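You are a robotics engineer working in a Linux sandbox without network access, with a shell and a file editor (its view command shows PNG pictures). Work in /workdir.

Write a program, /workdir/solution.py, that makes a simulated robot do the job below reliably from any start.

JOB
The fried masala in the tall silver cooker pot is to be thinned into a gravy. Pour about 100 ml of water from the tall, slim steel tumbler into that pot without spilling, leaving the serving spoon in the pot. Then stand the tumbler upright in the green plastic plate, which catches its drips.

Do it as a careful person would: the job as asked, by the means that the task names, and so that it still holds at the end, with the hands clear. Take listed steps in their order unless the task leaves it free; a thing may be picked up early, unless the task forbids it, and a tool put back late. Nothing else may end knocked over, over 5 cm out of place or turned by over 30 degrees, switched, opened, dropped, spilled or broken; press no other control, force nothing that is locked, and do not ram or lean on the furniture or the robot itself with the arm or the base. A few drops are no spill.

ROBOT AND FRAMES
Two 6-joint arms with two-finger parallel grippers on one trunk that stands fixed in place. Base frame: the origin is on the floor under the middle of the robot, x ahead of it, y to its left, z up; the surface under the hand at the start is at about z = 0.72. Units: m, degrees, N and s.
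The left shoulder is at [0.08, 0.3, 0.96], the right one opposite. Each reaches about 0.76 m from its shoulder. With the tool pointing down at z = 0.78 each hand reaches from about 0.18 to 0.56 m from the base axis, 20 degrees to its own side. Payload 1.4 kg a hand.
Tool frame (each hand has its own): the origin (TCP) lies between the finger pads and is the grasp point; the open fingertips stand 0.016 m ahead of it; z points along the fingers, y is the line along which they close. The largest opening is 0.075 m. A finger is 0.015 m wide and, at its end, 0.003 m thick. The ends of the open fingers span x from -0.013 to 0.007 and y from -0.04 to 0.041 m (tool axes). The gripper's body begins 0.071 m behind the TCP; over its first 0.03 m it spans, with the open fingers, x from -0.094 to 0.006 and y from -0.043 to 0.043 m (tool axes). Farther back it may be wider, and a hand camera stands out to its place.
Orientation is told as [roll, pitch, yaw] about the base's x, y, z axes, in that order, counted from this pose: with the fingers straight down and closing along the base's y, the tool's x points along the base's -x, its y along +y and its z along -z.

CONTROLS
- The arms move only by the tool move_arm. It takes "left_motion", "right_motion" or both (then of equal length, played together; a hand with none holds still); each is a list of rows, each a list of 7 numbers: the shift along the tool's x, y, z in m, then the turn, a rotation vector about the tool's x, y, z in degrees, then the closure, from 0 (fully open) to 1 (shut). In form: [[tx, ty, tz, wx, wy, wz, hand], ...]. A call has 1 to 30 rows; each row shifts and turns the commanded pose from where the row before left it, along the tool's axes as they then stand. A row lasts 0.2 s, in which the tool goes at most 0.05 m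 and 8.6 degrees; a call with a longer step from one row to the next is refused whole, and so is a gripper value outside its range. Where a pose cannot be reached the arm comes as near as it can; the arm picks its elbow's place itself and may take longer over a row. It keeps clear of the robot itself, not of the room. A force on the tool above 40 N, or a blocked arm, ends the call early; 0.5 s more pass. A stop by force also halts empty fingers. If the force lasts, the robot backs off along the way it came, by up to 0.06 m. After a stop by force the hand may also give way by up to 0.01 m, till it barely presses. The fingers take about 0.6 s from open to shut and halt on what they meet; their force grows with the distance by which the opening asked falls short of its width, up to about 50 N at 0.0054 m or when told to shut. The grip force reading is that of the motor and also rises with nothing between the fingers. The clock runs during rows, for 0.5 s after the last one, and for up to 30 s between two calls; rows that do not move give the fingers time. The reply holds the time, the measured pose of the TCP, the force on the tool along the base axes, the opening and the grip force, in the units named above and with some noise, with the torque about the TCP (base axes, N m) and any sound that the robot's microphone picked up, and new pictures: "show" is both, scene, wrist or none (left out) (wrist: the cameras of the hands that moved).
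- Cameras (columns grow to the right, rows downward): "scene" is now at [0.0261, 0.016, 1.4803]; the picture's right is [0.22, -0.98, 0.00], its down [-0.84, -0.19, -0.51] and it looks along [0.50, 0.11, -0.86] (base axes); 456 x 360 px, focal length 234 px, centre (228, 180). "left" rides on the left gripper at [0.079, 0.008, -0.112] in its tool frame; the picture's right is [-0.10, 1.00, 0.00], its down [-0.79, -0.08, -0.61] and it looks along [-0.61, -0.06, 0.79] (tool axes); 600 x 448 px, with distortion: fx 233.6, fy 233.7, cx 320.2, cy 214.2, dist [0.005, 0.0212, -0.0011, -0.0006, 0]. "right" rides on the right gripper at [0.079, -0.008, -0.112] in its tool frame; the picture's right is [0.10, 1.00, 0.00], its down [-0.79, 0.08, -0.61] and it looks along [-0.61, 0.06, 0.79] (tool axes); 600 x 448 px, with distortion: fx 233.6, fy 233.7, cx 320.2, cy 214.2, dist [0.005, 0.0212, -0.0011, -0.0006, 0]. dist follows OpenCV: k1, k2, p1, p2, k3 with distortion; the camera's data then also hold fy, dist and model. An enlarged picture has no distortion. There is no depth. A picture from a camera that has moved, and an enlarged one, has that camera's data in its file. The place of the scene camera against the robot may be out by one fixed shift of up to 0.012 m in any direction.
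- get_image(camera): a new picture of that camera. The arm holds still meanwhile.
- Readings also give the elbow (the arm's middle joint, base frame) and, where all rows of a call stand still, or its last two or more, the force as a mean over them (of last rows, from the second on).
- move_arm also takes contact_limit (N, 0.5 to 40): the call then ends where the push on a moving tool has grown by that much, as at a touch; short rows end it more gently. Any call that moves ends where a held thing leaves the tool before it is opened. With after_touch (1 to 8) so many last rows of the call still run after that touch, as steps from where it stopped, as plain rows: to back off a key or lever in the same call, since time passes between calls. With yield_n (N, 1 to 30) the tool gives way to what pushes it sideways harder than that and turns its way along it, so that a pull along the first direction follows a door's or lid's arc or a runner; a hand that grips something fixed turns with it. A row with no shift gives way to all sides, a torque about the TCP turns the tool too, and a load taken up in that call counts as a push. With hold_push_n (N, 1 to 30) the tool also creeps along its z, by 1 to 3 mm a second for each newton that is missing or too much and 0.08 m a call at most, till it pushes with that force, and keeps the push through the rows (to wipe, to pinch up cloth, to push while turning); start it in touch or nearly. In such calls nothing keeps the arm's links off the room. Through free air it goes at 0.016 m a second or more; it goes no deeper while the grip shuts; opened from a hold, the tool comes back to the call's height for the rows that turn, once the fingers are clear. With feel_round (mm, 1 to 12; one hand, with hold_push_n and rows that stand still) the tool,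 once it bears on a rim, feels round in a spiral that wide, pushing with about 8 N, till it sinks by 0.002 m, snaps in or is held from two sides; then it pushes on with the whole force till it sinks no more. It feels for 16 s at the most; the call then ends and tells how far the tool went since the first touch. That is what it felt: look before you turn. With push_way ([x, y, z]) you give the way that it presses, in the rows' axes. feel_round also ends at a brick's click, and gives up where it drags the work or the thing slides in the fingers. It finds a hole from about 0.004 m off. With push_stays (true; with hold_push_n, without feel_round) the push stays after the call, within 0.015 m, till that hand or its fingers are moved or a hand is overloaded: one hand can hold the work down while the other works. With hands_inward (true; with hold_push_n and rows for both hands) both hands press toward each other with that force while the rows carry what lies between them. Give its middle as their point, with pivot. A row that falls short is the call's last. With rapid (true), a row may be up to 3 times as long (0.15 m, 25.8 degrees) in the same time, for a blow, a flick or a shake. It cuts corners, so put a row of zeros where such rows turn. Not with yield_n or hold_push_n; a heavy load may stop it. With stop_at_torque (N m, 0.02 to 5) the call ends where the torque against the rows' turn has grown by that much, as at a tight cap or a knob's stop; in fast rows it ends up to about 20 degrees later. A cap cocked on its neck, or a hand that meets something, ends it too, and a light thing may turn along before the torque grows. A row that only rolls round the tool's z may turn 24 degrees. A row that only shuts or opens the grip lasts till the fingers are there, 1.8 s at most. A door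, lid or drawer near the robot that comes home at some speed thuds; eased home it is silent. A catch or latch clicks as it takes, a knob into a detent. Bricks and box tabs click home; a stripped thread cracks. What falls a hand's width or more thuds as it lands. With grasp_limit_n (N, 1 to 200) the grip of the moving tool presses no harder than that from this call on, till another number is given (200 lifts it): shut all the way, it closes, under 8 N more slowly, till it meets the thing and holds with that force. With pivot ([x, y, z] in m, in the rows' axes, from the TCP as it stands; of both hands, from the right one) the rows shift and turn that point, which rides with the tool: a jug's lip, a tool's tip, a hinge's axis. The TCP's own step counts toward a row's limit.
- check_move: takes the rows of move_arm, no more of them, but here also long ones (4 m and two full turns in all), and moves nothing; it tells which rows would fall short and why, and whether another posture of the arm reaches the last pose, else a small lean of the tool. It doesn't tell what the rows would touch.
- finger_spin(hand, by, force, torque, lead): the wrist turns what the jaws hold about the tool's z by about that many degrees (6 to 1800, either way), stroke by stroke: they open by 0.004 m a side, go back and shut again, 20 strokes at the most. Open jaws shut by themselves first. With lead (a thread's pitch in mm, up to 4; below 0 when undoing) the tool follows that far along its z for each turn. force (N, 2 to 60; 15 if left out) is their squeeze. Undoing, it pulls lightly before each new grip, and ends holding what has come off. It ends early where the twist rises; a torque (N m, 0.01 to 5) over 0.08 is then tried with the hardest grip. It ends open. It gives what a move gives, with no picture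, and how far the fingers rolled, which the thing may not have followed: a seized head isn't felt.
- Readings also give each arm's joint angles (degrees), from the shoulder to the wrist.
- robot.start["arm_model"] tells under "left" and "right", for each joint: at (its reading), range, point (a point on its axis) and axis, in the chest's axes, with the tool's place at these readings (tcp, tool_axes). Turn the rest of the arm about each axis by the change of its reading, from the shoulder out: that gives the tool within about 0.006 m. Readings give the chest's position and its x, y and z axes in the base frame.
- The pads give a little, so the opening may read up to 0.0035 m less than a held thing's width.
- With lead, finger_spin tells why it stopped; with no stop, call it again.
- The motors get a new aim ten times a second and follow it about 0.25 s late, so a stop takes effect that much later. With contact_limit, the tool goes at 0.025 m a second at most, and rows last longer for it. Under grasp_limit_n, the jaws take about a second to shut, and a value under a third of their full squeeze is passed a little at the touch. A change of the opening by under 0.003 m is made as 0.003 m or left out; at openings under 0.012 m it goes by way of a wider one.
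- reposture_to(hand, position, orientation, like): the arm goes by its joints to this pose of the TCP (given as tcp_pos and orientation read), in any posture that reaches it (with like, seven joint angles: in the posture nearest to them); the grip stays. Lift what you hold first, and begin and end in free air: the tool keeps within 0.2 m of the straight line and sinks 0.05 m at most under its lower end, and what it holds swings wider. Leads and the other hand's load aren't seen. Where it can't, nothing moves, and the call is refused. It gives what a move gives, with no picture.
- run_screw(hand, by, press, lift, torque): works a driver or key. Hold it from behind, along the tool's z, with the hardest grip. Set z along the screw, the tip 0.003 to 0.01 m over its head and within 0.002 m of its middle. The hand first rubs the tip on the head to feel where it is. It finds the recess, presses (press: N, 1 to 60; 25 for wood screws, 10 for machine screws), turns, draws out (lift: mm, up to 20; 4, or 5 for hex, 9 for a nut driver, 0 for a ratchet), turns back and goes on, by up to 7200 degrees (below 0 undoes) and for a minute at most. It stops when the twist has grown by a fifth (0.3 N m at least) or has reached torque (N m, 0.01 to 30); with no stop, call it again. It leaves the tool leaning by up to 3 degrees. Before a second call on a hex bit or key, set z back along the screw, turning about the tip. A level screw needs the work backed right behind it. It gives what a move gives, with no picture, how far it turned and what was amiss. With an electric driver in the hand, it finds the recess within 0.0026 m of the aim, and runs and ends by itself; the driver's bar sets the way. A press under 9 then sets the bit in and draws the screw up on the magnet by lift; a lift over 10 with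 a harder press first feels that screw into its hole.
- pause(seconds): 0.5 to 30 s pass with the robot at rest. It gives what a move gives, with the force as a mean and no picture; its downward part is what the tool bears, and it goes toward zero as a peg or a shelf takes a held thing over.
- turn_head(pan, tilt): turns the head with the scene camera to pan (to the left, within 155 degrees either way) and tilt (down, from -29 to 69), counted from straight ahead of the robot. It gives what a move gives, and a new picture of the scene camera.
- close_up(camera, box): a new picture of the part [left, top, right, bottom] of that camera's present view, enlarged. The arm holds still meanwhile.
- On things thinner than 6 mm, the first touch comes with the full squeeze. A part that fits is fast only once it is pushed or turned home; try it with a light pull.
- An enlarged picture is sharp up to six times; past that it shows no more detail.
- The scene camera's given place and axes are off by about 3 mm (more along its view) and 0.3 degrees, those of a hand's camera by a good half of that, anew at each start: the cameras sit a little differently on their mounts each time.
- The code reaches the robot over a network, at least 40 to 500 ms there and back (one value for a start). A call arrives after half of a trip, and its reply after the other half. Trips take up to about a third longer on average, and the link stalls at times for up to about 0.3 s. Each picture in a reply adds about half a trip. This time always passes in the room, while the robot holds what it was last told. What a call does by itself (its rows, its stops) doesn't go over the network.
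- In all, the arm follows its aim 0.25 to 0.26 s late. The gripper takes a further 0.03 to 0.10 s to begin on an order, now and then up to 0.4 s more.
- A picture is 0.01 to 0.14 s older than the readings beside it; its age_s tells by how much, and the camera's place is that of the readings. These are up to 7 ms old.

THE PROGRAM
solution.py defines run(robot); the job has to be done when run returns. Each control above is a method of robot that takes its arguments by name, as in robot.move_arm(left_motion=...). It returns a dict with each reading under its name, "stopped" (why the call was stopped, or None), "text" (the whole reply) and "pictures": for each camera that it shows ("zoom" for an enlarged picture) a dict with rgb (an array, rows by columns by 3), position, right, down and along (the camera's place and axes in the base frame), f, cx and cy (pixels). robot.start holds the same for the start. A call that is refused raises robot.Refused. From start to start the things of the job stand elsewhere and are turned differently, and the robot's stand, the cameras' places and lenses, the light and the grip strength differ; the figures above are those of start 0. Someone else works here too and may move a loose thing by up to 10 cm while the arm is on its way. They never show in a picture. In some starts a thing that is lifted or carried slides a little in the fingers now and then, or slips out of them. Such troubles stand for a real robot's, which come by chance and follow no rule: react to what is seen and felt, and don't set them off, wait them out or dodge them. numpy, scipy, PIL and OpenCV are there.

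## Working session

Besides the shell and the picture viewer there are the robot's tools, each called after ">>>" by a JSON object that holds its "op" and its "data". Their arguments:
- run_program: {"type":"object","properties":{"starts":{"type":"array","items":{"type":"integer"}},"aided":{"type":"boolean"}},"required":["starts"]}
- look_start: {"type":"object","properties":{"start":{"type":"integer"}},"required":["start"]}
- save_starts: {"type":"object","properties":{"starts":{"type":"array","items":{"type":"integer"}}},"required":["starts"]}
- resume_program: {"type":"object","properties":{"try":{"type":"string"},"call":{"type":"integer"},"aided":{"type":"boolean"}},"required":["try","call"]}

Start 0 reads:
time: 0.0
left_tcp_pos: [0.397, 0.2996, 0.8848]
left_orientation: [0.4, -0.1, -0.6]
left_contact_force: [-0.1, 0.4, -0.1]
left_moment: [0.0, 0.03, -0.01]
left_gripper_width: 0.0749
left_grasp_force: 0.1
left_joint angles: [0.3, 26.7, 0.0, 93.3, 59.9, 90.4, -0.3]
left_elbow: [0.1991, 0.2991, 1.1959]
right_tcp_pos: [0.3967, -0.3006, 0.884]
right_orientation: [0.3, 0.1, 0.1]
right_contact_force: [-0.4, -0.6, 0.5]
right_moment: [0.01, 0.0, 0.01]
right_gripper_width: 0.0749
right_grasp_force: 0.1
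right_joint angles: [-0.2, 26.9, 0.0, 93.3, 60.0, 89.7, -0.3]
right_elbow: [0.199, -0.301, 1.1959]
chest position: [0.0, 0.0001, 0.9599]
chest axes: [[1.0, 0.0, 0.0], [0.0, 1.0, 0.0], [0.0, 0.0, 1.0]]
head pan, tilt: [12.5, 59.1]
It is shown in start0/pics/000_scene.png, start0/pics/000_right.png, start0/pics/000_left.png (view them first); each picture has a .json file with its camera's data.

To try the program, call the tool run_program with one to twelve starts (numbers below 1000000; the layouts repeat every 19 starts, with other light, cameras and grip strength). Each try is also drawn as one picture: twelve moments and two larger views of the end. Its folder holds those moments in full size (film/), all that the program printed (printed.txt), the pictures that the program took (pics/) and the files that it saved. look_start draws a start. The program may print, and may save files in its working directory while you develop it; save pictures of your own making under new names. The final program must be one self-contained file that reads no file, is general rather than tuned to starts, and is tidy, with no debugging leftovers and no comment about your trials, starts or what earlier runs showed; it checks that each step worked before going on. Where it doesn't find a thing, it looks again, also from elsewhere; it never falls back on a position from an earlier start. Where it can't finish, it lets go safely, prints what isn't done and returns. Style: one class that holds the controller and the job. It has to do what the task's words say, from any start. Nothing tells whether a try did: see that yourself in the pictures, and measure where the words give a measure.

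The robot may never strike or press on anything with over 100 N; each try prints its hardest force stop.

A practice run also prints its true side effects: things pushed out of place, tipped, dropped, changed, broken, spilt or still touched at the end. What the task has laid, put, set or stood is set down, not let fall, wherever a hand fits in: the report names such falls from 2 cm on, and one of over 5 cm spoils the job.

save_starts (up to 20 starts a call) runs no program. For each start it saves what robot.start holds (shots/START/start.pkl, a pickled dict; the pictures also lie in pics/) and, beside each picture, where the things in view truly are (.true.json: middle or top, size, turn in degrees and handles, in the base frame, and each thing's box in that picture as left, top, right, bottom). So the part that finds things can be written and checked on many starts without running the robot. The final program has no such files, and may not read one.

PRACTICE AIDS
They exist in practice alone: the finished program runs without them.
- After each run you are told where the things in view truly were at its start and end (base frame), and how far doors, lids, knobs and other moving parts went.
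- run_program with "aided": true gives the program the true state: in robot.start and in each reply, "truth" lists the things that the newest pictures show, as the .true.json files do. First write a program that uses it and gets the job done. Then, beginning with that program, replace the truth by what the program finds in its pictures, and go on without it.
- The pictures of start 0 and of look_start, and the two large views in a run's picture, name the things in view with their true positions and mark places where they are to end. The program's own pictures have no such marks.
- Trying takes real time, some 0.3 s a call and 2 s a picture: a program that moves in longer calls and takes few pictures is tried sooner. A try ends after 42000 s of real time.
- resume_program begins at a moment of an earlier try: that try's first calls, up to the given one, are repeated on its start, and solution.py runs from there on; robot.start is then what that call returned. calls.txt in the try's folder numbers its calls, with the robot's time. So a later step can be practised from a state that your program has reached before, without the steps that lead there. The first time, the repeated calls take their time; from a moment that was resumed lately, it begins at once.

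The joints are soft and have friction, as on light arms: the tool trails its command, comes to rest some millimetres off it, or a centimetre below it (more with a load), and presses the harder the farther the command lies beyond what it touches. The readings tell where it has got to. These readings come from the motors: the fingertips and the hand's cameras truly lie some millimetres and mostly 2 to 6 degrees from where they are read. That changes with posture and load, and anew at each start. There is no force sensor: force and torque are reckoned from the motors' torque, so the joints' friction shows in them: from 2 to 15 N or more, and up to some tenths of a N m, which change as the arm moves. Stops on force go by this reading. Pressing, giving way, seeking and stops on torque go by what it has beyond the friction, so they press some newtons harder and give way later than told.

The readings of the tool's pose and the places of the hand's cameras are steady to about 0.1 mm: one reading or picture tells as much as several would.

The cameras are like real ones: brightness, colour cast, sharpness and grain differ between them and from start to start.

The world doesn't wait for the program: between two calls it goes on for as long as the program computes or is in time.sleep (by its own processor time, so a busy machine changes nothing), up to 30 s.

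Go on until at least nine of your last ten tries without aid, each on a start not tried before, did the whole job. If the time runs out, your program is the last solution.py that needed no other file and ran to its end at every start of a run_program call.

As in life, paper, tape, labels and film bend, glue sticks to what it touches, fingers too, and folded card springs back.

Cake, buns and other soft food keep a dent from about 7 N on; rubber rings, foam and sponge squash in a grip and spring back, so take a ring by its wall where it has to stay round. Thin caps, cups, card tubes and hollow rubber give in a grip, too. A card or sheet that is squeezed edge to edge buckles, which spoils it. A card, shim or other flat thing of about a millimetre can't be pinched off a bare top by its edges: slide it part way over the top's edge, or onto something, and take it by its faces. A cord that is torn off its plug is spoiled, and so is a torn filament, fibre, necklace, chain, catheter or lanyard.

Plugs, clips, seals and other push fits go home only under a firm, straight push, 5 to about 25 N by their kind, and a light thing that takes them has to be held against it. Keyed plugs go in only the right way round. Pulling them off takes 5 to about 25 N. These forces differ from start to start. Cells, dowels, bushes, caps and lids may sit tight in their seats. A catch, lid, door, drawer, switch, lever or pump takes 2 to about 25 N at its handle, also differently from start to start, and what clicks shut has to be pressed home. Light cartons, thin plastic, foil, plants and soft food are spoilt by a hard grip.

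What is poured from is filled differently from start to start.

```bash
cd /workdir; ls -laR . | head -50; cat start0/pics/*.json; nproc; python3 -V; pip list 2>/dev/null | head -50
```

```text
.:
total 16
drwxr-xr-x  4 agent agent 4096 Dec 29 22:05 .
drwxr-xr-x 22 root  root  4096 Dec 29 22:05 ..
drwxr-xr-x  2 agent agent 4096 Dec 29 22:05 pics
drwxr-xr-x  3 agent agent 4096 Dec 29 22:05 start0

./pics:
total 8
drwxr-xr-x 2 agent agent 4096 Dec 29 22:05 .
drwxr-xr-x 4 agent agent 4096 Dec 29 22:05 ..

./start0:
total 12
drwxr-xr-x 3 agent agent 4096 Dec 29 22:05 .
drwxr-xr-x 4 agent agent 4096 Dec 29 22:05 ..
drwxr-xr-x 2 agent agent 4096 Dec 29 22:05 pics

./start0/pics:
total 1060
drwxr-xr-x 2 agent agent   4096 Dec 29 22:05 .
drwxr-xr-x 3 agent agent   4096 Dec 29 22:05 ..
-rw-r--r-- 1 agent agent    276 Jan  1  1970 000_left.json
-rw-r--r-- 1 agent agent 373168 Jan  1  1970 000_left.png
-rw-r--r-- 1 agent agent    277 Jan  1  1970 000_right.json
-rw-r--r-- 1 agent agent 409486 Jan  1  1970 000_right.png
-rw-r--r-- 1 agent agent    196 Jan  1  1970 000_scene.json
-rw-r--r-- 1 agent agent 277179 Jan  1  1970 000_scene.png
{"position": [0.3178, 0.3077, 0.9972], "right": [0.1062, 0.9943, 0.0071], "down": [0.785, -0.0882, 0.6132], "along": [0.6103, -0.0596, -0.7899], "f": 233.6, "cx": 320.2, "cy": 214.2, "fy": 233.7, "dist": [0.005, 0.0212, -0.0011, -0.0006, 0], "model": "radial", "age_s": 0.079}{"position": [0.3181, -0.3089, 0.9959], "right": [-0.1005, 0.9949, 0.0063], "down": [0.7876, 0.0757, 0.6114], "along": [0.6079, 0.0664, -0.7913], "f": 233.6, "cx": 320.2, "cy": 214.2, "fy": 233.7, "dist": [0.005, 0.0212, -0.0011, -0.0006, 0], "model": "radial", "age_s": 0.064}{"position": [0.0261, 0.016, 1.4803], "right": [0.2168, -0.9762, 0.0], "down": [-0.8377, -0.1861, -0.5134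], "along": [0.5012, 0.1113, -0.8581], "f": 234.4, "cx": 228.0, "cy": 180.0, "age_s": 0.08}2
Python 3.13.15
```

View /workdir/start0/pics/000_scene.png

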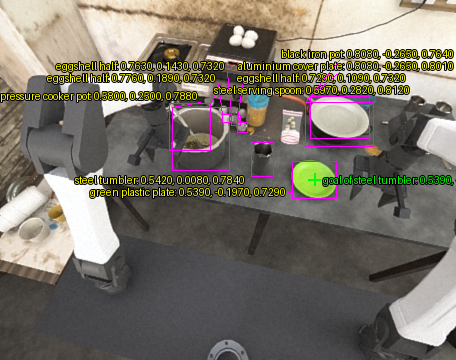

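View /workdir/start0/pics/000_right.png

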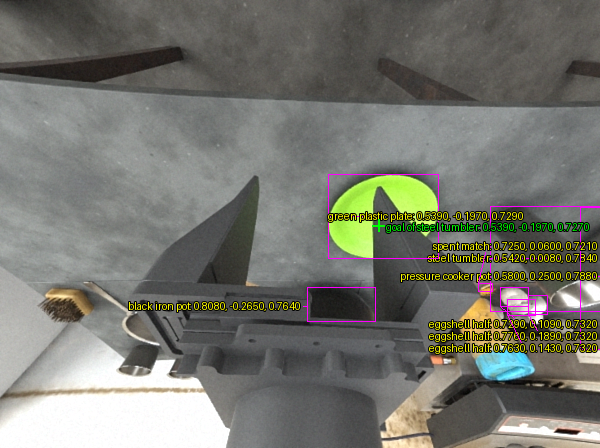

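View /workdir/start0/pics/000_left.png

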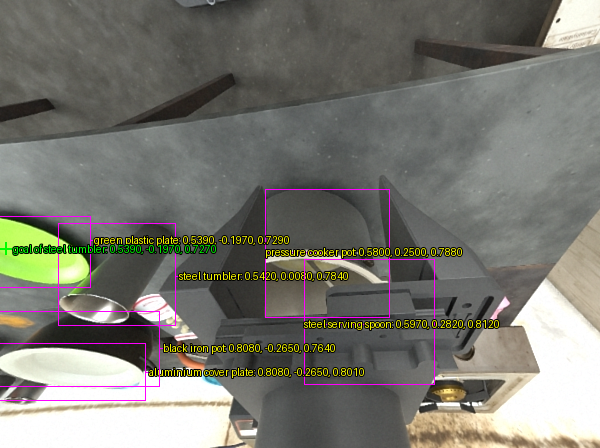

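>>> {"op": "save_starts", "data": {"starts": [0,1,2,3,4,5,6,7,8,9,10,11,12,13,14,15,16,17,18]}}

```text
shots/0: start.pkl, pics/000_scene.true.json, pics/000_right.true.json, pics/000_left.true.json
shots/1: start.pkl, pics/000_scene.true.json, pics/000_right.true.json, pics/000_left.true.json
shots/2: start.pkl, pics/000_scene.true.json, pics/000_right.true.json, pics/000_left.true.json
shots/3: start.pkl, pics/000_scene.true.json, pics/000_right.true.json, pics/000_left.true.json
shots/4: start.pkl, pics/000_scene.true.json, pics/000_right.true.json, pics/000_left.true.json
shots/5: start.pkl, pics/000_scene.true.json, pics/000_right.true.json, pics/000_left.true.json
shots/6: start.pkl, pics/000_scene.true.json, pics/000_right.true.json, pics/000_left.true.json
shots/7: start.pkl, pics/000_scene.true.json, pics/000_right.true.json, pics/000_left.true.json
shots/8: start.pkl, pics/000_scene.true.json, pics/000_right.true.json, pics/000_left.true.json
shots/9: start.pkl, pics/000_scene.true.json, pics/000_right.true.json, pics/000_left.true.json
shots/10: start.pkl, pics/000_scene.true.json, pics/000_right.true.json, pics/000_left.true.json
shots/11: start.pkl, pics/000_scene.true.json, pics/000_right.true.json, pics/000_left.true.json
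shots/12: start.pkl, pics/000_scene.true.json, pics/000_right.true.json, pics/000_left.true.json
shots/13: start.pkl, pics/000_scene.true.json, pics/000_right.true.json, pics/000_left.true.json
shots/14: start.pkl, pics/000_scene.true.json, pics/000_right.true.json, pics/000_left.true.json
shots/15: start.pkl, pics/000_scene.true.json, pics/000_right.true.json, pics/000_left.true.json
shots/16: start.pkl, pics/000_scene.true.json, pics/000_right.true.json, pics/000_left.true.json
shots/17: start.pkl, pics/000_scene.true.json, pics/000_right.true.json, pics/000_left.true.json
shots/18: start.pkl, pics/000_scene.true.json, pics/000_right.true.json, pics/000_left.true.json
```

```bash
cd /workdir; ls -R shots | head -40; python3 -c "
import numpy, scipy, cv2, PIL; print(numpy.__version__, scipy.__version__, cv2.__version__, PIL.__version__)"; python3 -c "import matplotlib; print(matplotlib.__version__)"; free -g
```

```text
shots:
0
1
10
11
12
13
14
15
16
17
18
2
3
4
5
6
7
8
9

shots/0:
pics
start.pkl

shots/0/pics:
000_left.json
000_left.png
000_left.true.json
000_right.json
000_right.png
000_right.true.json
000_scene.json
000_scene.png
000_scene.true.json

shots/1:
pics
start.pkl

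2.3.5 1.16.1 4.12.0 12.3.0
               total        used        free      shared  buff/cache   available
Mem:               3           0           3           0           0           3
Swap:              0           0           0Traceback (most recent call last):
  File "<string>", line 1, in <module>
    import matplotlib; print(matplotlib.__version__)
    ^^^^^^^^^^^^^^^^^
ModuleNotFoundError: No module named 'matplotlib'
```

```bash
cd /workdir; cat shots/0/pics/000_scene.true.json; echo; python3 -c "
import pickle
s=pickle.load(open('shots/0/start.pkl','rb'))
for k,v in s.items():
    if k=='pictures':
        for c,p in v.items(): print(c,{a:(b.shape if a=='rgb' else b) for a,b in p.items()})
    else: print(k,repr(v))
"
```

```text
{"time_s": 0.0, "things": [{"name": "steel tumbler", "centre": [0.542, 0.008, 0.784], "size": [0.066, 0.063, 0.128], "yaw": 51.0, "tilt": 0, "foot_top_z": [0.72, 0.848], "box": [251, 142, 273, 176]}, {"name": "pressure cooker pot", "centre": [0.58, 0.25, 0.788], "size": [0.22, 0.22, 0.135], "yaw": 90.0, "tilt": 0, "foot_top_z": [0.72, 0.855], "box": [172, 107, 229, 170]}, {"name": "green plastic plate", "centre": [0.539, -0.197, 0.729], "size": [0.16, 0.16, 0.019], "yaw": -37.0, "tilt": 0, "foot_top_z": [0.72, 0.739], "box": [292, 161, 336, 198]}, {"name": "steel serving spoon", "centre": [0.597, 0.282, 0.812], "size": [0.295, 0.055, 0.094], "yaw": 61.0, "tilt": 21, "foot_top_z": [0.714, 0.91], "box": [169, 103, 210, 150]}, {"name": "eggshell half", "centre": [0.729, 0.109, 0.732], "size": [0.04, 0.041, 0.025], "yaw": -150.0, "tilt": 0, "foot_top_z": [0.72, 0.745], "box": [237, 122, 247, 132]}, {"name": "aluminium cover plate", "centre": [0.808, -0.265, 0.801], "size": [0.228, 0.228, 0.021], "yaw": -90.0, "tilt": 0, "foot_top_z": [0.79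, 0.811], "box": [310, 96, 369, 138]}, {"name": "eggshell half", "centre": [0.776, 0.189, 0.732], "size": [0.04, 0.041, 0.025], "yaw": 110.0, "tilt": 180, "foot_top_z": [0.72, 0.745], "box": [222, 114, 231, 122]}, {"name": "eggshell half", "centre": [0.763, 0.143, 0.732], "size": [0.04, 0.041, 0.025], "yaw": 160.0, "tilt": 0, "foot_top_z": [0.72, 0.745], "box": [231, 115, 240, 125]}, {"name": "black iron pot", "centre": [0.808, -0.265, 0.764], "size": [0.264, 0.218, 0.088], "yaw": -90.0, "tilt": 0, "foot_top_z": [0.72, 0.808], "box": [305, 102, 373, 146]}, {"name": "spent match", "centre": [0.725, 0.06, 0.721], "size": [0.03, 0.002, 0.002], "yaw": -35.0, "tilt": 0, "foot_top_z": [0.72, 0.722]}]}
stopped None
text 'time: 0.0\nleft_tcp_pos: [0.397, 0.2996, 0.8848]\nleft_orientation: [0.4, -0.1, -0.6]\nleft_contact_force: [-0.1, 0.4, -0.1]\nleft_moment: [0.0, 0.03, -0.01]\nleft_gripper_width: 0.0749\nleft_grasp_force: 0.1\nleft_joint angles: [0.3, 26.7, 0.0, 93.3, 59.9, 90.4, -0.3]\nleft_elbow: [0.1991, 0.2991, 1.1959]\nright_tcp_pos: [0.3967, -0.3006, 0.884]\nright_orientation: [0.3, 0.1, 0.1]\nright_contact_force: [-0.4, -0.6, 0.5]\nright_moment: [0.01, 0.0, 0.01]\nright_gripper_width: 0.0749\nright_grasp_force: 0.1\nright_joint angles: [-0.2, 26.9, 0.0, 93.3, 60.0, 89.7, -0.3]\nright_elbow: [0.199, -0.301, 1.1959]\nchest position: [0.0, 0.0001, 0.9599]\nchest axes: [[1.0, 0.0, 0.0], [0.0, 1.0, 0.0], [0.0, 0.0, 1.0]]\nhead pan, tilt: [12.5, 59.1]'
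time 0.0
left_tcp_pos [0.397, 0.2996, 0.8848]
left_orientation [0.4, -0.1, -0.6]
left_contact_force [-0.1, 0.4, -0.1]
left_moment [0.0, 0.03, -0.01]
left_gripper_width 0.0749
left_grasp_force 0.1
left_joint angles [0.3, 26.7, 0.0, 93.3, 59.9, 90.4, -0.3]
left_elbow [0.1991, 0.2991, 1.1959]
right_tcp_pos [0.3967, -0.3006, 0.884]
right_orientation [0.3, 0.1, 0.1]
right_contact_force [-0.4, -0.6, 0.5]
right_moment [0.01, 0.0, 0.01]
right_gripper_width 0.0749
right_grasp_force 0.1
right_joint angles [-0.2, 26.9, 0.0, 93.3, 60.0, 89.7, -0.3]
right_elbow [0.199, -0.301, 1.1959]
chest position [0.0, 0.0001, 0.9599]
chest axes [[1.0, 0.0, 0.0], [0.0, 1.0, 0.0], [0.0, 0.0, 1.0]]
head pan, tilt [12.5, 59.1]
scene {'position': array([0.0261, 0.016 , 1.4803]), 'right': array([ 0.2168, -0.9762,  0.    ]), 'down': array([-0.8377, -0.1861, -0.5134]), 'along': array([ 0.5012,  0.1113, -0.8581]), 'f': 234.4, 'cx': 228.0, 'cy': 180.0, 'age_s': 0.08, 'rgb': (360, 456, 3)}
right {'position': array([ 0.3181, -0.3089,  0.9959]), 'right': array([-0.1005,  0.9949,  0.0063]), 'down': array([0.7876, 0.0757, 0.6114]), 'along': array([ 0.6079,  0.0664, -0.7913]), 'f': 233.6, 'cx': 320.2, 'cy': 214.2, 'fy': 233.7, 'dist': array([ 0.005 ,  0.0212, -0.0011, -0.0006,  0.    ]), 'model': 'radial', 'age_s': 0.064, 'rgb': (448, 600, 3)}
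left {'position': array([0.3178, 0.3077, 0.9972]), 'right': array([0.1062, 0.9943, 0.0071]), 'down': array([ 0.785 , -0.0882,  0.6132]), 'along': array([ 0.6103, -0.0596, -0.7899]), 'f': 233.6, 'cx': 320.2, 'cy': 214.2, 'fy': 233.7, 'dist': array([ 0.005 ,  0.0212, -0.0011, -0.0006,  0.    ]), 'model': 'radial', 'age_s': 0.079, 'rgb': (448, 600, 3)}
arm_model {'left': {'at': [0.28, 26.68, 0.0, 93.35, 59.88, 90.36, -0.28], 'range': [[-148.0, 173.0], [-88.0, 118.0], [0.0, 0.0], [2.0, 175.0], [-88.0, 88.0], [2.0, 178.0], [-118.0, 118.0]], 'point': [[0.06, 0.3, -0.0409], [0.08, 0.2999, 0.0], [0.08, 0.2999, 0.0], [0.1985, 0.2993, 0.2359], [0.4407, 0.2981, 0.1653], [0.4803, 0.2979, 0.0913], [0.4409, 0.2983, 0.056]], 'axis': [[0.0, 0.0, -1.0], [0.0049, 1.0, 0.0], [0.0, 0.0, 0.0], [0.0049, 1.0, 0.0], [0.0049, 1.0, 0.0], [1.0, -0.0049, 0.0017], [-0.0017, -0.0063, 1.0]], 'slides': [False, False, False, False, False, False, False], 'tcp': [0.3971, 0.2996, -0.0751], 'tool_axes': [[-1.0, 0.0098, -0.0016], [0.0098, 0.9999, 0.0063], [0.0017, 0.0063, -1.0]]}, 'right': {'at': [-0.22, 26.86, 0.0, 93.29, 59.96, 89.68, -0.34], 'range': [[-148.0, 173.0], [-88.0, 118.0], [0.0, 0.0], [2.0, 175.0], [-88.0, 88.0], [2.0, 178.0], [-118.0, 118.0]], 'point': [[0.06, -0.3, -0.0409], [0.08, -0.3001, 0.0], [0.08, -0.3001, 0.0], [0.1993, -0.3005, 0.2355], [0.4413, -0.3015, 0.1643], [0.4806, -0.3016, 0.0903], [0.4411, -0.3013, 0.055]], 'axis': [[0.0, 0.0, 1.0], [0.0039, 1.0, 0.0], [0.0, 0.0, 0.0], [0.0039, 1.0, 0.0], [0.0039, 1.0, 0.0], [-1.0, 0.0039, 0.0019], [-0.0019, 0.0056, -1.0]], 'slides': [False, False, False, False, False, False, False], 'tcp': [0.3968, -0.3006, -0.0759], 'tool_axes': [[-1.0, -0.002, 0.0019], [-0.002, 1.0, 0.0056], [-0.0019, 0.0056, -1.0]]}}
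```

```bash
cd /workdir; python3 -c "
import cv2, numpy as np
ims=[cv2.imread(f'shots/{i}/pics/000_scene.png') for i in range(19)]
print([i.shape for i in ims])
ims=[cv2.resize(i,(456,360)) for i in ims]+[np.zeros((360,456,3),np.uint8)]
for k in range(2):
  sub=ims[k*12:(k+1)*12]
  while len(sub)%4: sub.append(np.zeros((360,456,3),np.uint8))
  cv2.imwrite(f'pics/m{k}.png',np.vstack([np.hstack(sub[r*4:r*4+4]) for r in range(len(sub)//4)]))
"
```

```text
[(360, 456, 3), (360, 456, 3), (360, 456, 3), (360, 456, 3), (360, 456, 3), (360, 456, 3), (360, 456, 3), (360, 456, 3), (360, 456, 3), (360, 456, 3), (360, 456, 3), (360, 456, 3), (360, 456, 3), (360, 456, 3), (360, 456, 3), (360, 456, 3), (360, 456, 3), (360, 456, 3), (360, 456, 3)]
```

View /workdir/pics/m0.png

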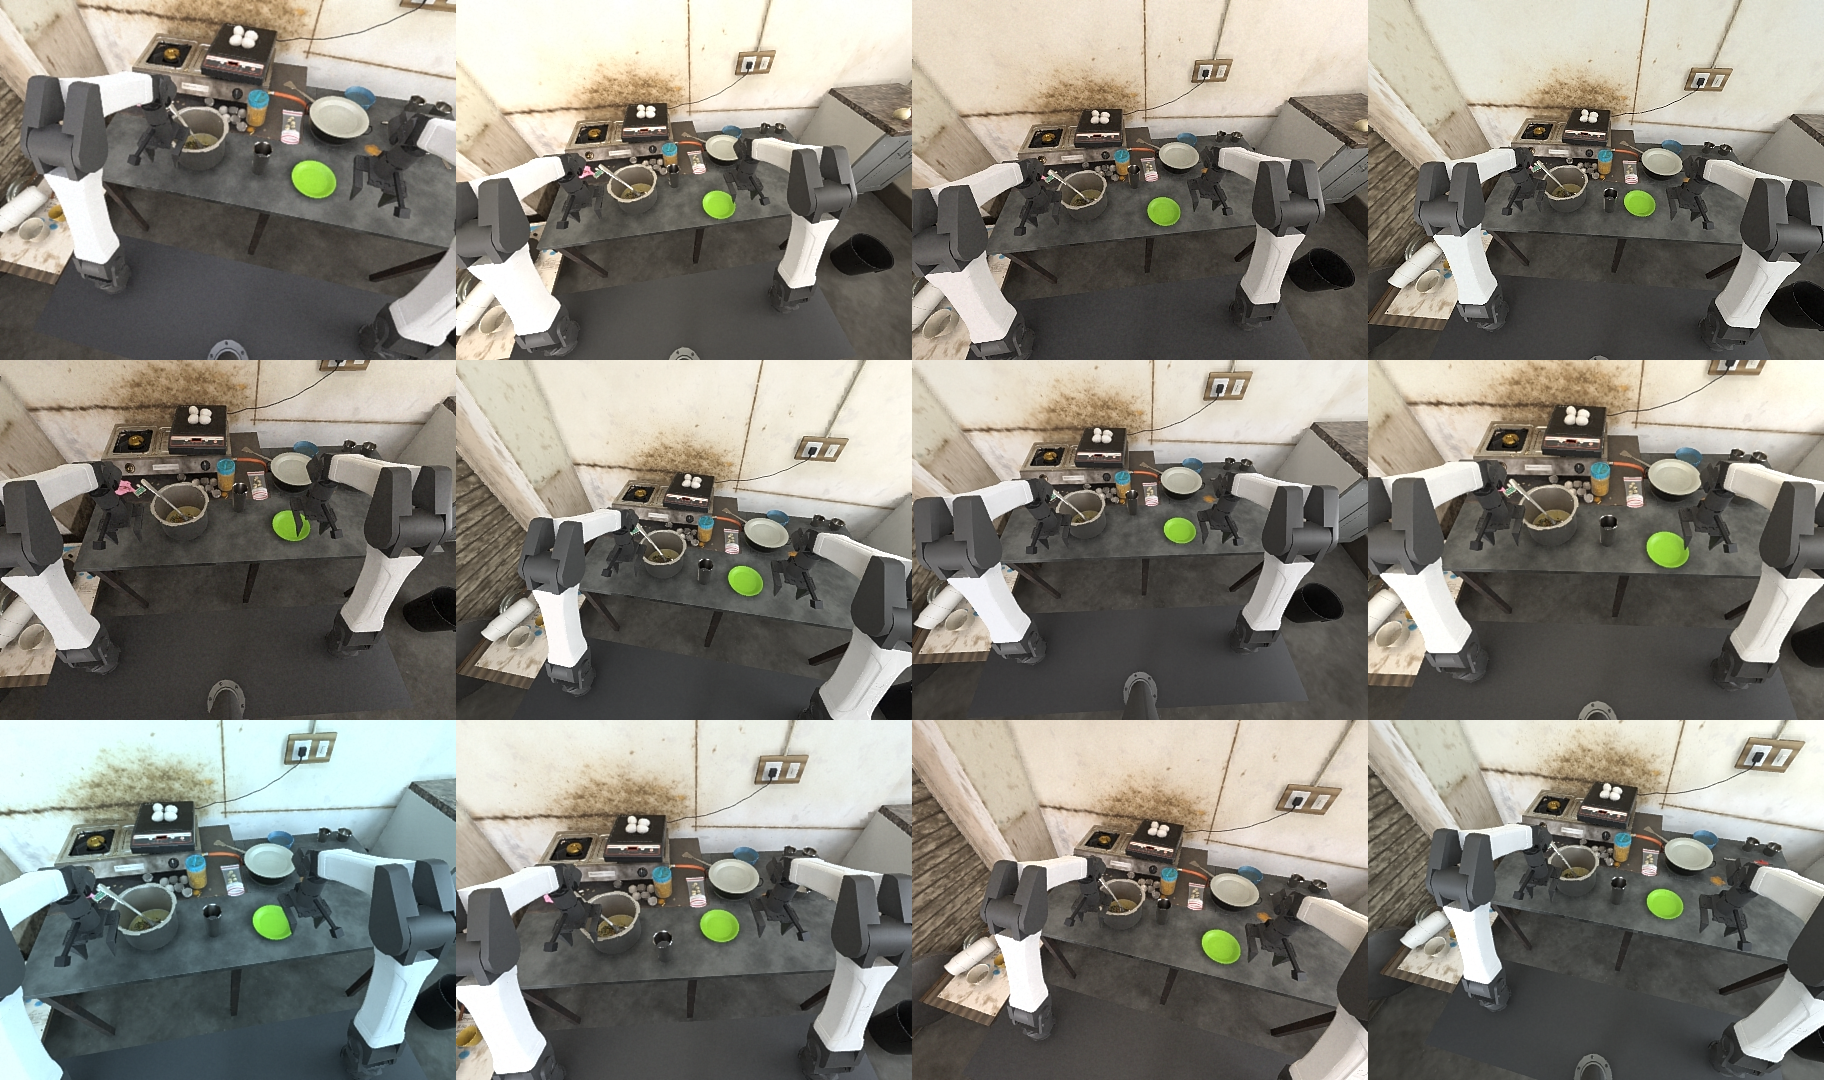

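View /workdir/pics/m1.png

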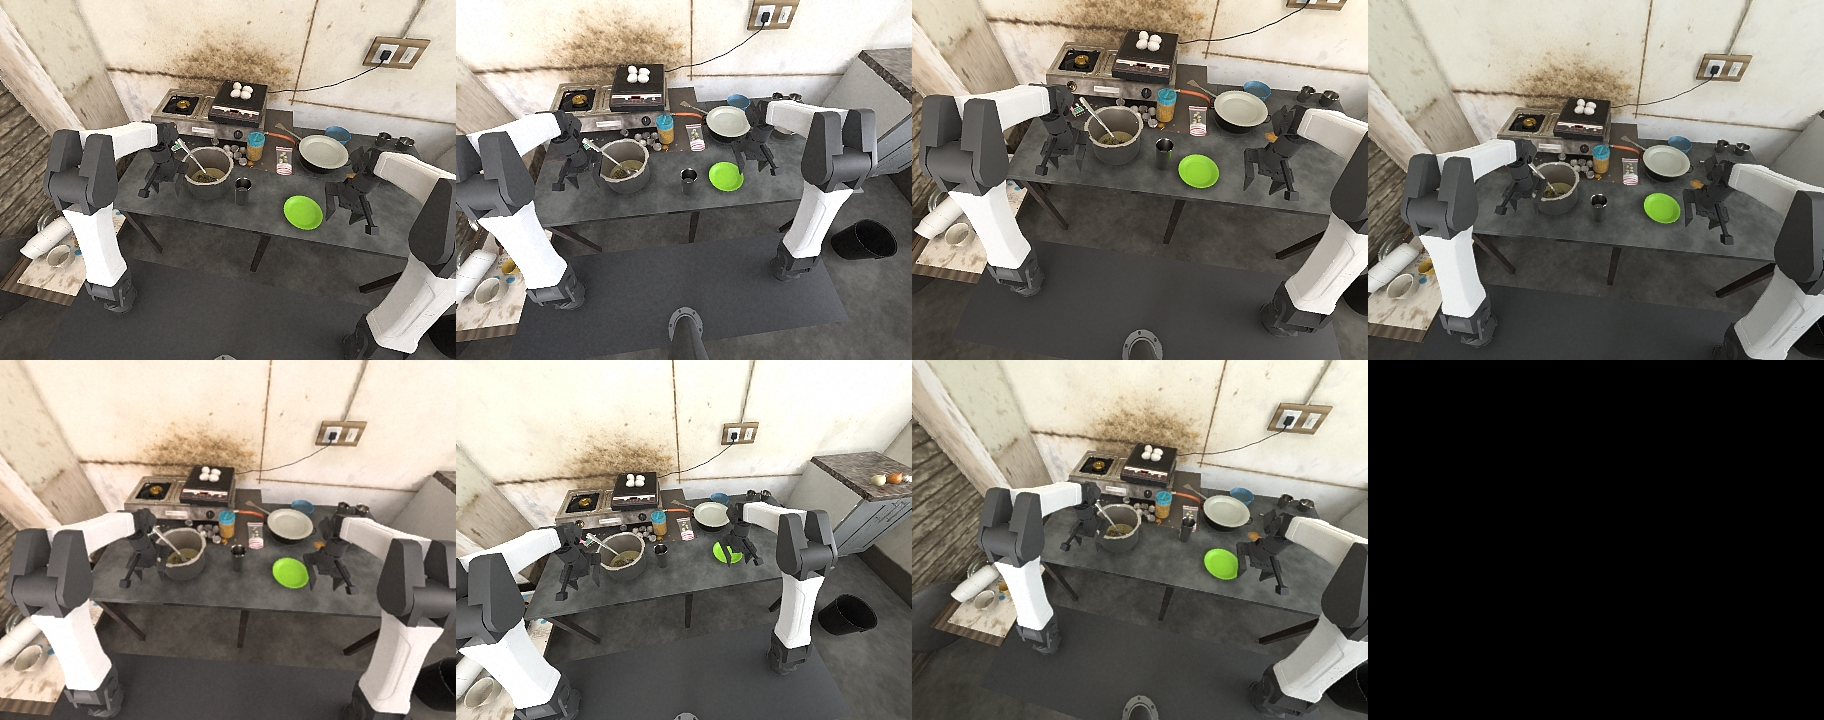

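```bash
cd /workdir; python3 -c "
import json,pickle
for i in range(19):
    T={}
    for c in ['left','right','scene']:
        for t in json.load(open(f'shots/{i}/pics/000_{c}.true.json'))['things']: T[t['name']]=t
    s=pickle.load(open(f'shots/{i}/start.pkl','rb'))
    print(i, s['head pan, tilt'], s['left_tcp_pos'], s['right_tcp_pos'], s['chest position'], s['pictures']['scene']['f'])
    for n in ['steel tumbler','pressure cooker pot','green plastic plate','steel serving spoon']:
        t=T.get(n)
        print('   ',n[:14].ljust(14),*( [t['centre'],t['size'],t['yaw'],t['tilt'],t['foot_top_z']] if t else ['-']))
    print('    others', [(n[:9],t['centre'][:2]) for n,t in T.items() if n not in ['steel tumbler','pressure cooker pot','green plastic plate','steel serving spoon']])
"
```

```text
0 [12.5, 59.1] [0.397, 0.2996, 0.8848] [0.3967, -0.3006, 0.884] [0.0, 0.0001, 0.9599] 234.4
    steel tumbler  [0.542, 0.008, 0.784] [0.066, 0.063, 0.128] 51.0 0 [0.72, 0.848]
    pressure cooke [0.58, 0.25, 0.788] [0.22, 0.22, 0.135] 90.0 0 [0.72, 0.855]
    green plastic  [0.539, -0.197, 0.729] [0.16, 0.16, 0.019] -37.0 0 [0.72, 0.739]
    steel serving  [0.597, 0.282, 0.812] [0.295, 0.055, 0.094] 61.0 21 [0.714, 0.91]
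    others [('eggshell ', [0.763, 0.143]), ('aluminium', [0.808, -0.265]), ('black iro', [0.808, -0.265]), ('spent mat', [0.725, 0.06])]
1 [-8.0, 50.2] [0.3976, 0.2971, 0.885] [0.3967, -0.3027, 0.8845] [0.0, -0.0001, 0.9599] 177.4
    steel tumbler  [0.64, -0.043, 0.784] [0.066, 0.063, 0.128] 133.0 0 [0.72, 0.848]
    pressure cooke [0.58, 0.15, 0.788] [0.22, 0.22, 0.135] 90.0 0 [0.72, 0.855]
    green plastic  [0.475, -0.247, 0.729] [0.16, 0.16, 0.019] -1.0 0 [0.72, 0.739]
    steel serving  [0.597, 0.182, 0.812] [0.295, 0.055, 0.094] 61.0 21 [0.714, 0.91]
    others [('matchbox', [0.772, 0.378]), ('aluminium', [0.808, -0.365]), ('open soya', [0.785, -0.196]), ('soya chun', [0.789, -0.204]), ('black iro', [0.808, -0.365])]
2 [-6.2, 48.9] [0.3974, 0.3029, 0.8852] [0.3975, -0.3021, 0.8843] [0.0001, -0.0002, 0.9599] 179.7
    steel tumbler  [0.678, -0.045, 0.784] [0.066, 0.063, 0.128] -119.0 0 [0.72, 0.848]
    pressure cooke [0.58, 0.2, 0.788] [0.22, 0.22, 0.135] 90.0 0 [0.72, 0.855]
    green plastic  [0.492, -0.173, 0.729] [0.16, 0.16, 0.019] -167.0 0 [0.72, 0.739]
    steel serving  [0.597, 0.232, 0.812] [0.295, 0.055, 0.094] 61.0 21 [0.714, 0.91]
    others [('aluminium', [0.808, -0.315]), ('matchbox', [0.772, 0.428]), ('black iro', [0.808, -0.315]), ('eggshell ', [0.763, 0.093]), ('soya chun', [0.789, -0.154]), ('open soya', [0.785, -0.146])]
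3 [3.6, 48.6] [0.3976, 0.3005, 0.8855] [0.3968, -0.2996, 0.8842] [0.0001, -0.0, 0.9601] 175.3
    steel tumbler  [0.523, -0.022, 0.784] [0.066, 0.063, 0.128] -20.0 0 [0.72, 0.848]
    pressure cooke [0.58, 0.2, 0.788] [0.22, 0.22, 0.135] 90.0 0 [0.72, 0.855]
    green plastic  [0.56, -0.178, 0.729] [0.16, 0.16, 0.019] -167.0 0 [0.72, 0.739]
    steel serving  [0.597, 0.232, 0.812] [0.295, 0.055, 0.094] 61.0 21 [0.714, 0.91]
    others [('aluminium', [0.808, -0.315]), ('matchbox', [0.772, 0.428]), ('black iro', [0.808, -0.315]), ('soya chun', [0.789, -0.154]), ('eggshell ', [0.763, 0.093]), ('open soya', [0.785, -0.146])]
4 [-3.1, 58.7] [0.3971, 0.3025, 0.885] [0.3969, -0.3026, 0.8844] [-0.0, -0.0001, 0.9602] 210.2
    steel tumbler  [0.649, -0.09, 0.784] [0.066, 0.063, 0.128] -159.0 0 [0.72, 0.848]
    pressure cooke [0.58, 0.15, 0.788] [0.22, 0.22, 0.135] 90.0 0 [0.72, 0.855]
    green plastic  [0.533, -0.307, 0.729] [0.16, 0.16, 0.019] 110.0 0 [0.72, 0.739]
    steel serving  [0.597, 0.182, 0.812] [0.295, 0.055, 0.094] 61.0 21 [0.714, 0.91]
    others [('matchbox', [0.772, 0.378]), ('aluminium', [0.808, -0.365]), ('open soya', [0.785, -0.196]), ('soya chun', [0.789, -0.204]), ('black iro', [0.808, -0.365])]
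5 [8.9, 46.3] [0.3977, 0.2984, 0.8845] [0.3972, -0.3028, 0.8842] [0.0, -0.0, 0.9601] 182.2
    steel tumbler  [0.51, -0.008, 0.784] [0.066, 0.063, 0.128] -112.0 0 [0.72, 0.848]
    pressure cooke [0.58, 0.2, 0.788] [0.22, 0.22, 0.135] 90.0 0 [0.72, 0.855]
    green plastic  [0.533, -0.204, 0.729] [0.16, 0.16, 0.019] -70.0 0 [0.72, 0.739]
    steel serving  [0.597, 0.232, 0.812] [0.295, 0.055, 0.094] 61.0 21 [0.714, 0.91]
    others [('aluminium', [0.808, -0.315]), ('matchbox', [0.772, 0.428]), ('black iro', [0.808, -0.315]), ('eggshell ', [0.763, 0.093]), ('soya chun', [0.789, -0.154]), ('open soya', [0.785, -0.146])]
6 [-2.1, 56.8] [0.3974, 0.2996, 0.8856] [0.3978, -0.3026, 0.8841] [0.0, -0.0001, 0.96] 181.6
    steel tumbler  [0.705, 0.012, 0.784] [0.066, 0.063, 0.128] 65.0 0 [0.72, 0.848]
    pressure cooke [0.63, 0.25, 0.788] [0.22, 0.22, 0.135] 90.0 0 [0.72, 0.855]
    green plastic  [0.563, -0.223, 0.729] [0.16, 0.16, 0.019] 89.0 0 [0.72, 0.739]
    steel serving  [0.647, 0.282, 0.812] [0.295, 0.055, 0.094] 61.0 21 [0.714, 0.91]
    others []
7 [1.7, 57.1] [0.397, 0.3032, 0.8851] [0.3981, -0.3012, 0.8845] [-0.0, 0.0, 0.9599] 224.6
    steel tumbler  [0.514, -0.024, 0.784] [0.066, 0.063, 0.128] -72.0 0 [0.72, 0.848]
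    pressure cooke [0.58, 0.2, 0.788] [0.22, 0.22, 0.135] 90.0 0 [0.72, 0.855]
    green plastic  [0.477, -0.256, 0.729] [0.16, 0.16, 0.019] 93.0 0 [0.72, 0.739]
    steel serving  [0.597, 0.232, 0.812] [0.295, 0.055, 0.094] 61.0 21 [0.714, 0.91]
    others [('aluminium', [0.808, -0.315]), ('matchbox', [0.772, 0.428]), ('black iro', [0.808, -0.315]), ('soya chun', [0.789, -0.154]), ('eggshell ', [0.776, 0.139]), ('open soya', [0.785, -0.146])]
8 [-8.4, 49.9] [0.3991, 0.2984, 0.8875] [0.3954, -0.3002, 0.8857] [0.0002, 0.0001, 0.9601] 236.7
    steel tumbler  [0.53, -0.03, 0.784] [0.066, 0.063, 0.128] 132.0 0 [0.72, 0.848]
    pressure cooke [0.58, 0.2, 0.788] [0.22, 0.22, 0.135] 90.0 0 [0.72, 0.855]
    green plastic  [0.532, -0.263, 0.729] [0.16, 0.16, 0.019] 154.0 0 [0.72, 0.739]
    steel serving  [0.597, 0.232, 0.812] [0.295, 0.055, 0.094] 61.0 21 [0.714, 0.91]
    others [('aluminium', [0.808, -0.315]), ('matchbox', [0.772, 0.428]), ('black iro', [0.808, -0.315]), ('eggshell ', [0.763, 0.093]), ('soya chun', [0.789, -0.154]), ('open soya', [0.785, -0.146])]
9 [-3.3, 49.4] [0.3981, 0.3009, 0.8854] [0.3979, -0.302, 0.8844] [-0.0, 0.0, 0.96] 216.3
    steel tumbler  [0.417, 0.053, 0.784] [0.066, 0.063, 0.128] -103.0 0 [0.72, 0.848]
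    pressure cooke [0.53, 0.25, 0.788] [0.22, 0.22, 0.135] 90.0 0 [0.72, 0.855]
    green plastic  [0.537, -0.173, 0.729] [0.16, 0.16, 0.019] 15.0 0 [0.72, 0.739]
    steel serving  [0.547, 0.282, 0.812] [0.295, 0.055, 0.094] 61.0 21 [0.714, 0.91]
    others [('aluminium', [0.758, -0.265]), ('eggshell ', [0.798, 0.281]), ('black iro', [0.758, -0.265]), ('soya chun', [0.739, -0.104]), ('open soya', [0.735, -0.096]), ('blue jar ', [0.748, 0.061])]
10 [14.7, 48.8] [0.3968, 0.3023, 0.885] [0.3971, -0.303, 0.8842] [-0.0001, 0.0, 0.9599] 191.8
    steel tumbler  [0.587, 0.052, 0.784] [0.066, 0.063, 0.128] 142.0 0 [0.72, 0.848]
    pressure cooke [0.58, 0.25, 0.788] [0.22, 0.22, 0.135] 90.0 0 [0.72, 0.855]
    green plastic  [0.514, -0.22, 0.729] [0.16, 0.16, 0.019] 77.0 0 [0.72, 0.739]
    steel serving  [0.597, 0.282, 0.812] [0.295, 0.055, 0.094] 61.0 21 [0.714, 0.91]
    others [('eggshell ', [0.763, 0.143]), ('aluminium', [0.808, -0.265]), ('black iro', [0.808, -0.265])]
11 [12.9, 55.4] [0.3977, 0.3011, 0.8855] [0.3943, -0.3022, 0.8847] [0.0001, -0.0, 0.9601] 199.3
    steel tumbler  [0.56, 0.036, 0.784] [0.066, 0.063, 0.128] 56.0 0 [0.72, 0.848]
    pressure cooke [0.63, 0.25, 0.788] [0.22, 0.22, 0.135] 90.0 0 [0.72, 0.855]
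    green plastic  [0.583, -0.18, 0.729] [0.16, 0.16, 0.019] -162.0 0 [0.72, 0.739]
    steel serving  [0.647, 0.282, 0.812] [0.295, 0.055, 0.094] 61.0 21 [0.714, 0.91]
    others []
12 [10.4, 52.7] [0.3967, 0.2996, 0.8853] [0.3975, -0.2999, 0.8843] [-0.0, -0.0002, 0.9602] 200.1
    steel tumbler  [0.51, 0.035, 0.784] [0.066, 0.063, 0.128] 86.0 0 [0.72, 0.848]
    pressure cooke [0.58, 0.2, 0.788] [0.22, 0.22, 0.135] 90.0 0 [0.72, 0.855]
    green plastic  [0.496, -0.228, 0.729] [0.16, 0.16, 0.019] -122.0 0 [0.72, 0.739]
    steel serving  [0.597, 0.232, 0.812] [0.295, 0.055, 0.094] 61.0 21 [0.714, 0.91]
    others [('aluminium', [0.808, -0.315]), ('matchbox', [0.772, 0.428]), ('black iro', [0.808, -0.315]), ('soya chun', [0.789, -0.154]), ('eggshell ', [0.763, 0.093]), ('open soya', [0.785, -0.146])]
13 [-6.4, 59.1] [0.3981, 0.303, 0.8845] [0.3979, -0.2986, 0.8846] [-0.0, 0.0001, 0.96] 188.0
    steel tumbler  [0.424, -0.067, 0.784] [0.066, 0.063, 0.128] -8.0 0 [0.72, 0.848]
    pressure cooke [0.53, 0.2, 0.788] [0.22, 0.22, 0.135] 90.0 0 [0.72, 0.855]
    green plastic  [0.473, -0.251, 0.729] [0.16, 0.16, 0.019] 154.0 0 [0.72, 0.739]
    steel serving  [0.547, 0.232, 0.812] [0.295, 0.055, 0.094] 61.0 21 [0.714, 0.91]
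    others [('aluminium', [0.758, -0.315]), ('matchbox', [0.722, 0.428]), ('black iro', [0.758, -0.315]), ('soya chun', [0.757, -0.152]), ('eggshell ', [0.773, 0.159]), ('open soya', [0.735, -0.146])]
14 [7.8, 58.7] [0.3937, 0.2979, 0.8916] [0.3985, -0.2997, 0.8842] [0.0, -0.0, 0.96] 224.6
    steel tumbler  [0.564, -0.002, 0.784] [0.066, 0.063, 0.128] -164.0 0 [0.72, 0.848]
    pressure cooke [0.63, 0.2, 0.788] [0.22, 0.22, 0.135] 90.0 0 [0.72, 0.855]
    green plastic  [0.548, -0.149, 0.729] [0.16, 0.16, 0.019] -11.0 0 [0.72, 0.739]
    steel serving  [0.647, 0.232, 0.812] [0.295, 0.055, 0.094] 61.0 21 [0.714, 0.91]
    others []
15 [6.1, 48.8] [0.3982, 0.2973, 0.8926] [0.4009, -0.2998, 0.8897] [-0.0, -0.0001, 0.9602] 199.0
    steel tumbler  [0.496, 0.045, 0.784] [0.066, 0.063, 0.128] -155.0 0 [0.72, 0.848]
    pressure cooke [0.58, 0.25, 0.788] [0.22, 0.22, 0.135] 90.0 0 [0.72, 0.855]
    green plastic  [0.568, -0.235, 0.729] [0.16, 0.16, 0.019] -11.0 0 [0.72, 0.739]
    steel serving  [0.597, 0.282, 0.812] [0.295, 0.055, 0.094] 61.0 21 [0.714, 0.91]
    others [('eggshell ', [0.763, 0.143]), ('aluminium', [0.808, -0.265]), ('black iro', [0.808, -0.265]), ('spent mat', [0.725, 0.06])]
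16 [3.8, 47.5] [0.3948, 0.3028, 0.8888] [0.3983, -0.3009, 0.8842] [0.0, 0.0003, 0.9601] 193.5
    steel tumbler  [0.573, -0.004, 0.784] [0.066, 0.063, 0.128] -100.0 0 [0.72, 0.848]
    pressure cooke [0.58, 0.25, 0.788] [0.22, 0.22, 0.135] 90.0 0 [0.72, 0.855]
    green plastic  [0.553, -0.247, 0.729] [0.16, 0.16, 0.019] -162.0 0 [0.72, 0.739]
    steel serving  [0.597, 0.282, 0.812] [0.295, 0.055, 0.094] 61.0 21 [0.714, 0.91]
    others [('eggshell ', [0.763, 0.143]), ('aluminium', [0.808, -0.265]), ('black iro', [0.808, -0.265])]
17 [-9.5, 48.8] [0.3945, 0.3008, 0.8885] [0.3991, -0.2995, 0.8844] [-0.0001, -0.0001, 0.9601] 172.0
    steel tumbler  [0.554, 0.017, 0.784] [0.066, 0.063, 0.128] -152.0 0 [0.72, 0.848]
    pressure cooke [0.58, 0.2, 0.788] [0.22, 0.22, 0.135] 90.0 0 [0.72, 0.855]
    green plastic  [0.569, -0.342, 0.729] [0.16, 0.16, 0.019] 17.0 0 [0.72, 0.739]
    steel serving  [0.597, 0.232, 0.812] [0.295, 0.055, 0.094] 61.0 21 [0.714, 0.91]
    others [('aluminium', [0.808, -0.315]), ('matchbox', [0.772, 0.428]), ('black iro', [0.808, -0.315]), ('soya chun', [0.789, -0.154]), ('eggshell ', [0.776, 0.139]), ('open soya', [0.785, -0.146])]
18 [12.8, 53.0] [0.3933, 0.3027, 0.8904] [0.394, -0.3, 0.8845] [-0.0, 0.0001, 0.96] 186.0
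    steel tumbler  [0.644, -0.075, 0.784] [0.066, 0.063, 0.128] -160.0 0 [0.72, 0.848]
    pressure cooke [0.58, 0.25, 0.788] [0.22, 0.22, 0.135] 90.0 0 [0.72, 0.855]
    green plastic  [0.527, -0.258, 0.729] [0.16, 0.16, 0.019] 8.0 0 [0.72, 0.739]
    steel serving  [0.597, 0.282, 0.812] [0.295, 0.055, 0.094] 61.0 21 [0.714, 0.91]
    others [('eggshell ', [0.763, 0.143]), ('aluminium', [0.808, -0.265]), ('black iro', [0.808, -0.265])]
```

```bash
cd /workdir; cat > solution.py <<'E'
import numpy as np, pickle
def proj(p,P):
    d=np.array(P)-p['position']; z=d@p['along']
    return np.array([p['cx']+p['f']*(d@p['right'])/z, p['cy']+p['f']*(d@p['down'])/z])
def run(robot):
    print(robot.start.keys()); print([a for a in dir(robot) if not a.startswith('_')])
    T={t['name']:t for t in robot.start['truth']}
    print(T['steel tumbler'])
    r=robot.turn_head(pan=0,tilt=52)
    print(r['text'])
    p=r['pictures']['scene']
    for n,h in [('steel tumbler',30),('pressure cooker pot',50),('green plastic plate',40)]:
        u,v=proj(p,T[n]['centre'])
        r=robot.close_up(camera='scene',box=[int(u-h*1.2),int(v-h),int(u+h*1.2),int(v+h)])
        print(r.keys(), r['text'])
        z=r['pictures']['zoom']; print({a:(b.shape if a=='rgb' else b) for a,b in z.items()})
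    r=robot.close_up(camera='scene',box=[150,100,330,240])
    z=r['pictures']['zoom']; print({a:(b.shape if a=='rgb' else b) for a,b in z.items()})
    r=robot.check_move(right_motion=[[0,0,-0.1,0,0,0,0],[0,0,0,0,80,0,0]])
    print(r)
    r=robot.pause(seconds=1)
    print(r['text'])
E
```

```text
(no output)
```

>>> {"op": "run_program", "data": {"starts": [0], "aided": true}}

```text
start 0: the program ran to its end; ended at 7 s after 7 calls; force stops 0; side effects: none; picture: runs/002_start0/film.png
truly, at the start (base frame, m): steel tumbler middle [0.542, 0.008, 0.784], turned 51.0 degrees; pressure cooker pot middle [0.58, 0.25, 0.788], turned 90.0 degrees; green plastic plate middle [0.539, -0.197, 0.729], turned -37.0 degrees; steel serving spoon middle [0.597, 0.282, 0.812], turned 61.0 degrees; eggshell half middle [0.729, 0.109, 0.732], turned -150.0 degrees; aluminium cover plate middle [0.808, -0.265, 0.801], turned -90.0 degrees; eggshell half middle [0.776, 0.189, 0.732], turned 110.0 degrees; eggshell half middle [0.763, 0.143, 0.732], turned 160.0 degrees; black iron pot middle [0.808, -0.265, 0.764], turned -90.0 degrees; spent match middle [0.725, 0.06, 0.721], turned -35.0 degrees
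truly, at the end (base frame, m): steel tumbler middle [0.542, 0.008, 0.784], turned 51.0 degrees; pressure cooker pot middle [0.58, 0.25, 0.788], turned 90.0 degrees; green plastic plate middle [0.539, -0.197, 0.729], turned -37.0 degrees; steel serving spoon middle [0.597, 0.282, 0.812], turned 61.0 degrees; eggshell half middle [0.729, 0.109, 0.732], turned -150.0 degrees; aluminium cover plate middle [0.808, -0.265, 0.801], turned -90.0 degrees; eggshell half middle [0.776, 0.189, 0.732], turned 110.0 degrees; eggshell half middle [0.763, 0.143, 0.732], turned 160.0 degrees; black iron pot middle [0.808, -0.265, 0.764], turned -90.0 degrees; spent match middle [0.725, 0.06, 0.721], turned -35.0 degrees
e last pose from here)', 'right hand would fall short': 'row 2 (row 2: joint 4 at its end (1 is at the shoulder); short by 0.001 m and 75.0 degrees; no clear posture reaches the last pose from here)', 'truth': [{'name': 'steel tumbler', 'centre': [0.542, 0.008, 0.784], 'size': [0.066, 0.063, 0.128], 'yaw': 51.0, 'tilt': 0, 'foot_top_z': [0.72, 0.848]}, {'name': 'pressure cooker pot', 'centre': [0.58, 0.25, 0.788], 'size': [0.22, 0.22, 0.135], 'yaw': 90.0, 'tilt': 0, 'foot_top_z': [0.72, 0.855]}, {'name': 'green plastic plate', 'centre': [0.539, -0.197, 0.729], 'size': [0.16, 0.16, 0.019], 'yaw': -37.0, 'tilt': 0, 'foot_top_z': [0.72, 0.739]}, {'name': 'steel serving spoon', 'centre': [0.597, 0.282, 0.812], 'size': [0.295, 0.055, 0.094], 'yaw': 61.0, 'tilt': 21, 'foot_top_z': [0.714, 0.91]}, {'name': 'eggshell half', 'centre': [0.729, 0.109, 0.732], 'size': [0.04, 0.041, 0.025], 'yaw': -150.0, 'tilt': 0, 'foot_top_z': [0.72, 0.745]}, {'name': 'aluminium cover plate', 'centre': [0.808, -0.265, 0.801], 'size': [0.228, 0.228, 0.021], 'yaw': -90.0, 'tilt': 0, 'foot_top_z':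 [0.79, 0.811]}, {'name': 'eggshell half', 'centre': [0.776, 0.189, 0.732], 'size': [0.04, 0.041, 0.025], 'yaw': 110.0, 'tilt': 180, 'foot_top_z': [0.72, 0.745]}, {'name': 'eggshell half', 'centre': [0.763, 0.143, 0.732], 'size': [0.04, 0.041, 0.025], 'yaw': 160.0, 'tilt': 0, 'foot_top_z': [0.72, 0.745]}, {'name': 'black iron pot', 'centre': [0.808, -0.265, 0.764], 'size': [0.264, 0.218, 0.088], 'yaw': -90.0, 'tilt': 0, 'foot_top_z': [0.72, 0.808]}, {'name': 'spent match', 'centre': [0.725, 0.06, 0.721], 'size': [0.03, 0.002, 0.002], 'yaw': -35.0, 'tilt': 0, 'foot_top_z': [0.72, 0.722]}], 'pictures': {}}
time: 6.7
left_tcp_pos: [0.397, 0.2994, 0.8848]
left_orientation: [0.4, -0.1, -0.6]
left_contact_force: [0.5, -0.6, 0.4]
left_mean force: [-0.06, -0.03, -0.16]
left_moment: [0.02, -0.05, -0.01]
left_gripper_width: 0.0749
left_grasp_force: 0.1
left_joint angles: [0.3, 26.7, 0.0, 93.3, 59.9, 90.4, -0.3]
left_elbow: [0.1991, 0.2991, 1.1959]
right_tcp_pos: [0.3967, -0.3008, 0.884]
right_orientation: [0.3, 0.1, 0.1]
right_contact_force: [-0.6, 0.6, -0.4]
right_mean force: [0.0, -0.12, 0.07]
right_moment: [-0.01, 0.0, 0.0]
right_gripper_width: 0.0749
right_grasp_force: 0.0
right_joint angles: [-0.3, 26.9, 0.0, 93.3, 60.0, 89.7, -0.3]
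right_elbow: [0.199, -0.301, 1.1959]
chest position: [0.0, 0.0001, 0.9599]
chest axes: [[1.0, 0.0, 0.0], [0.0, 1.0, 0.0], [0.0, 0.0, 1.0]]
head pan, tilt: [-0.1, 52.1]
```

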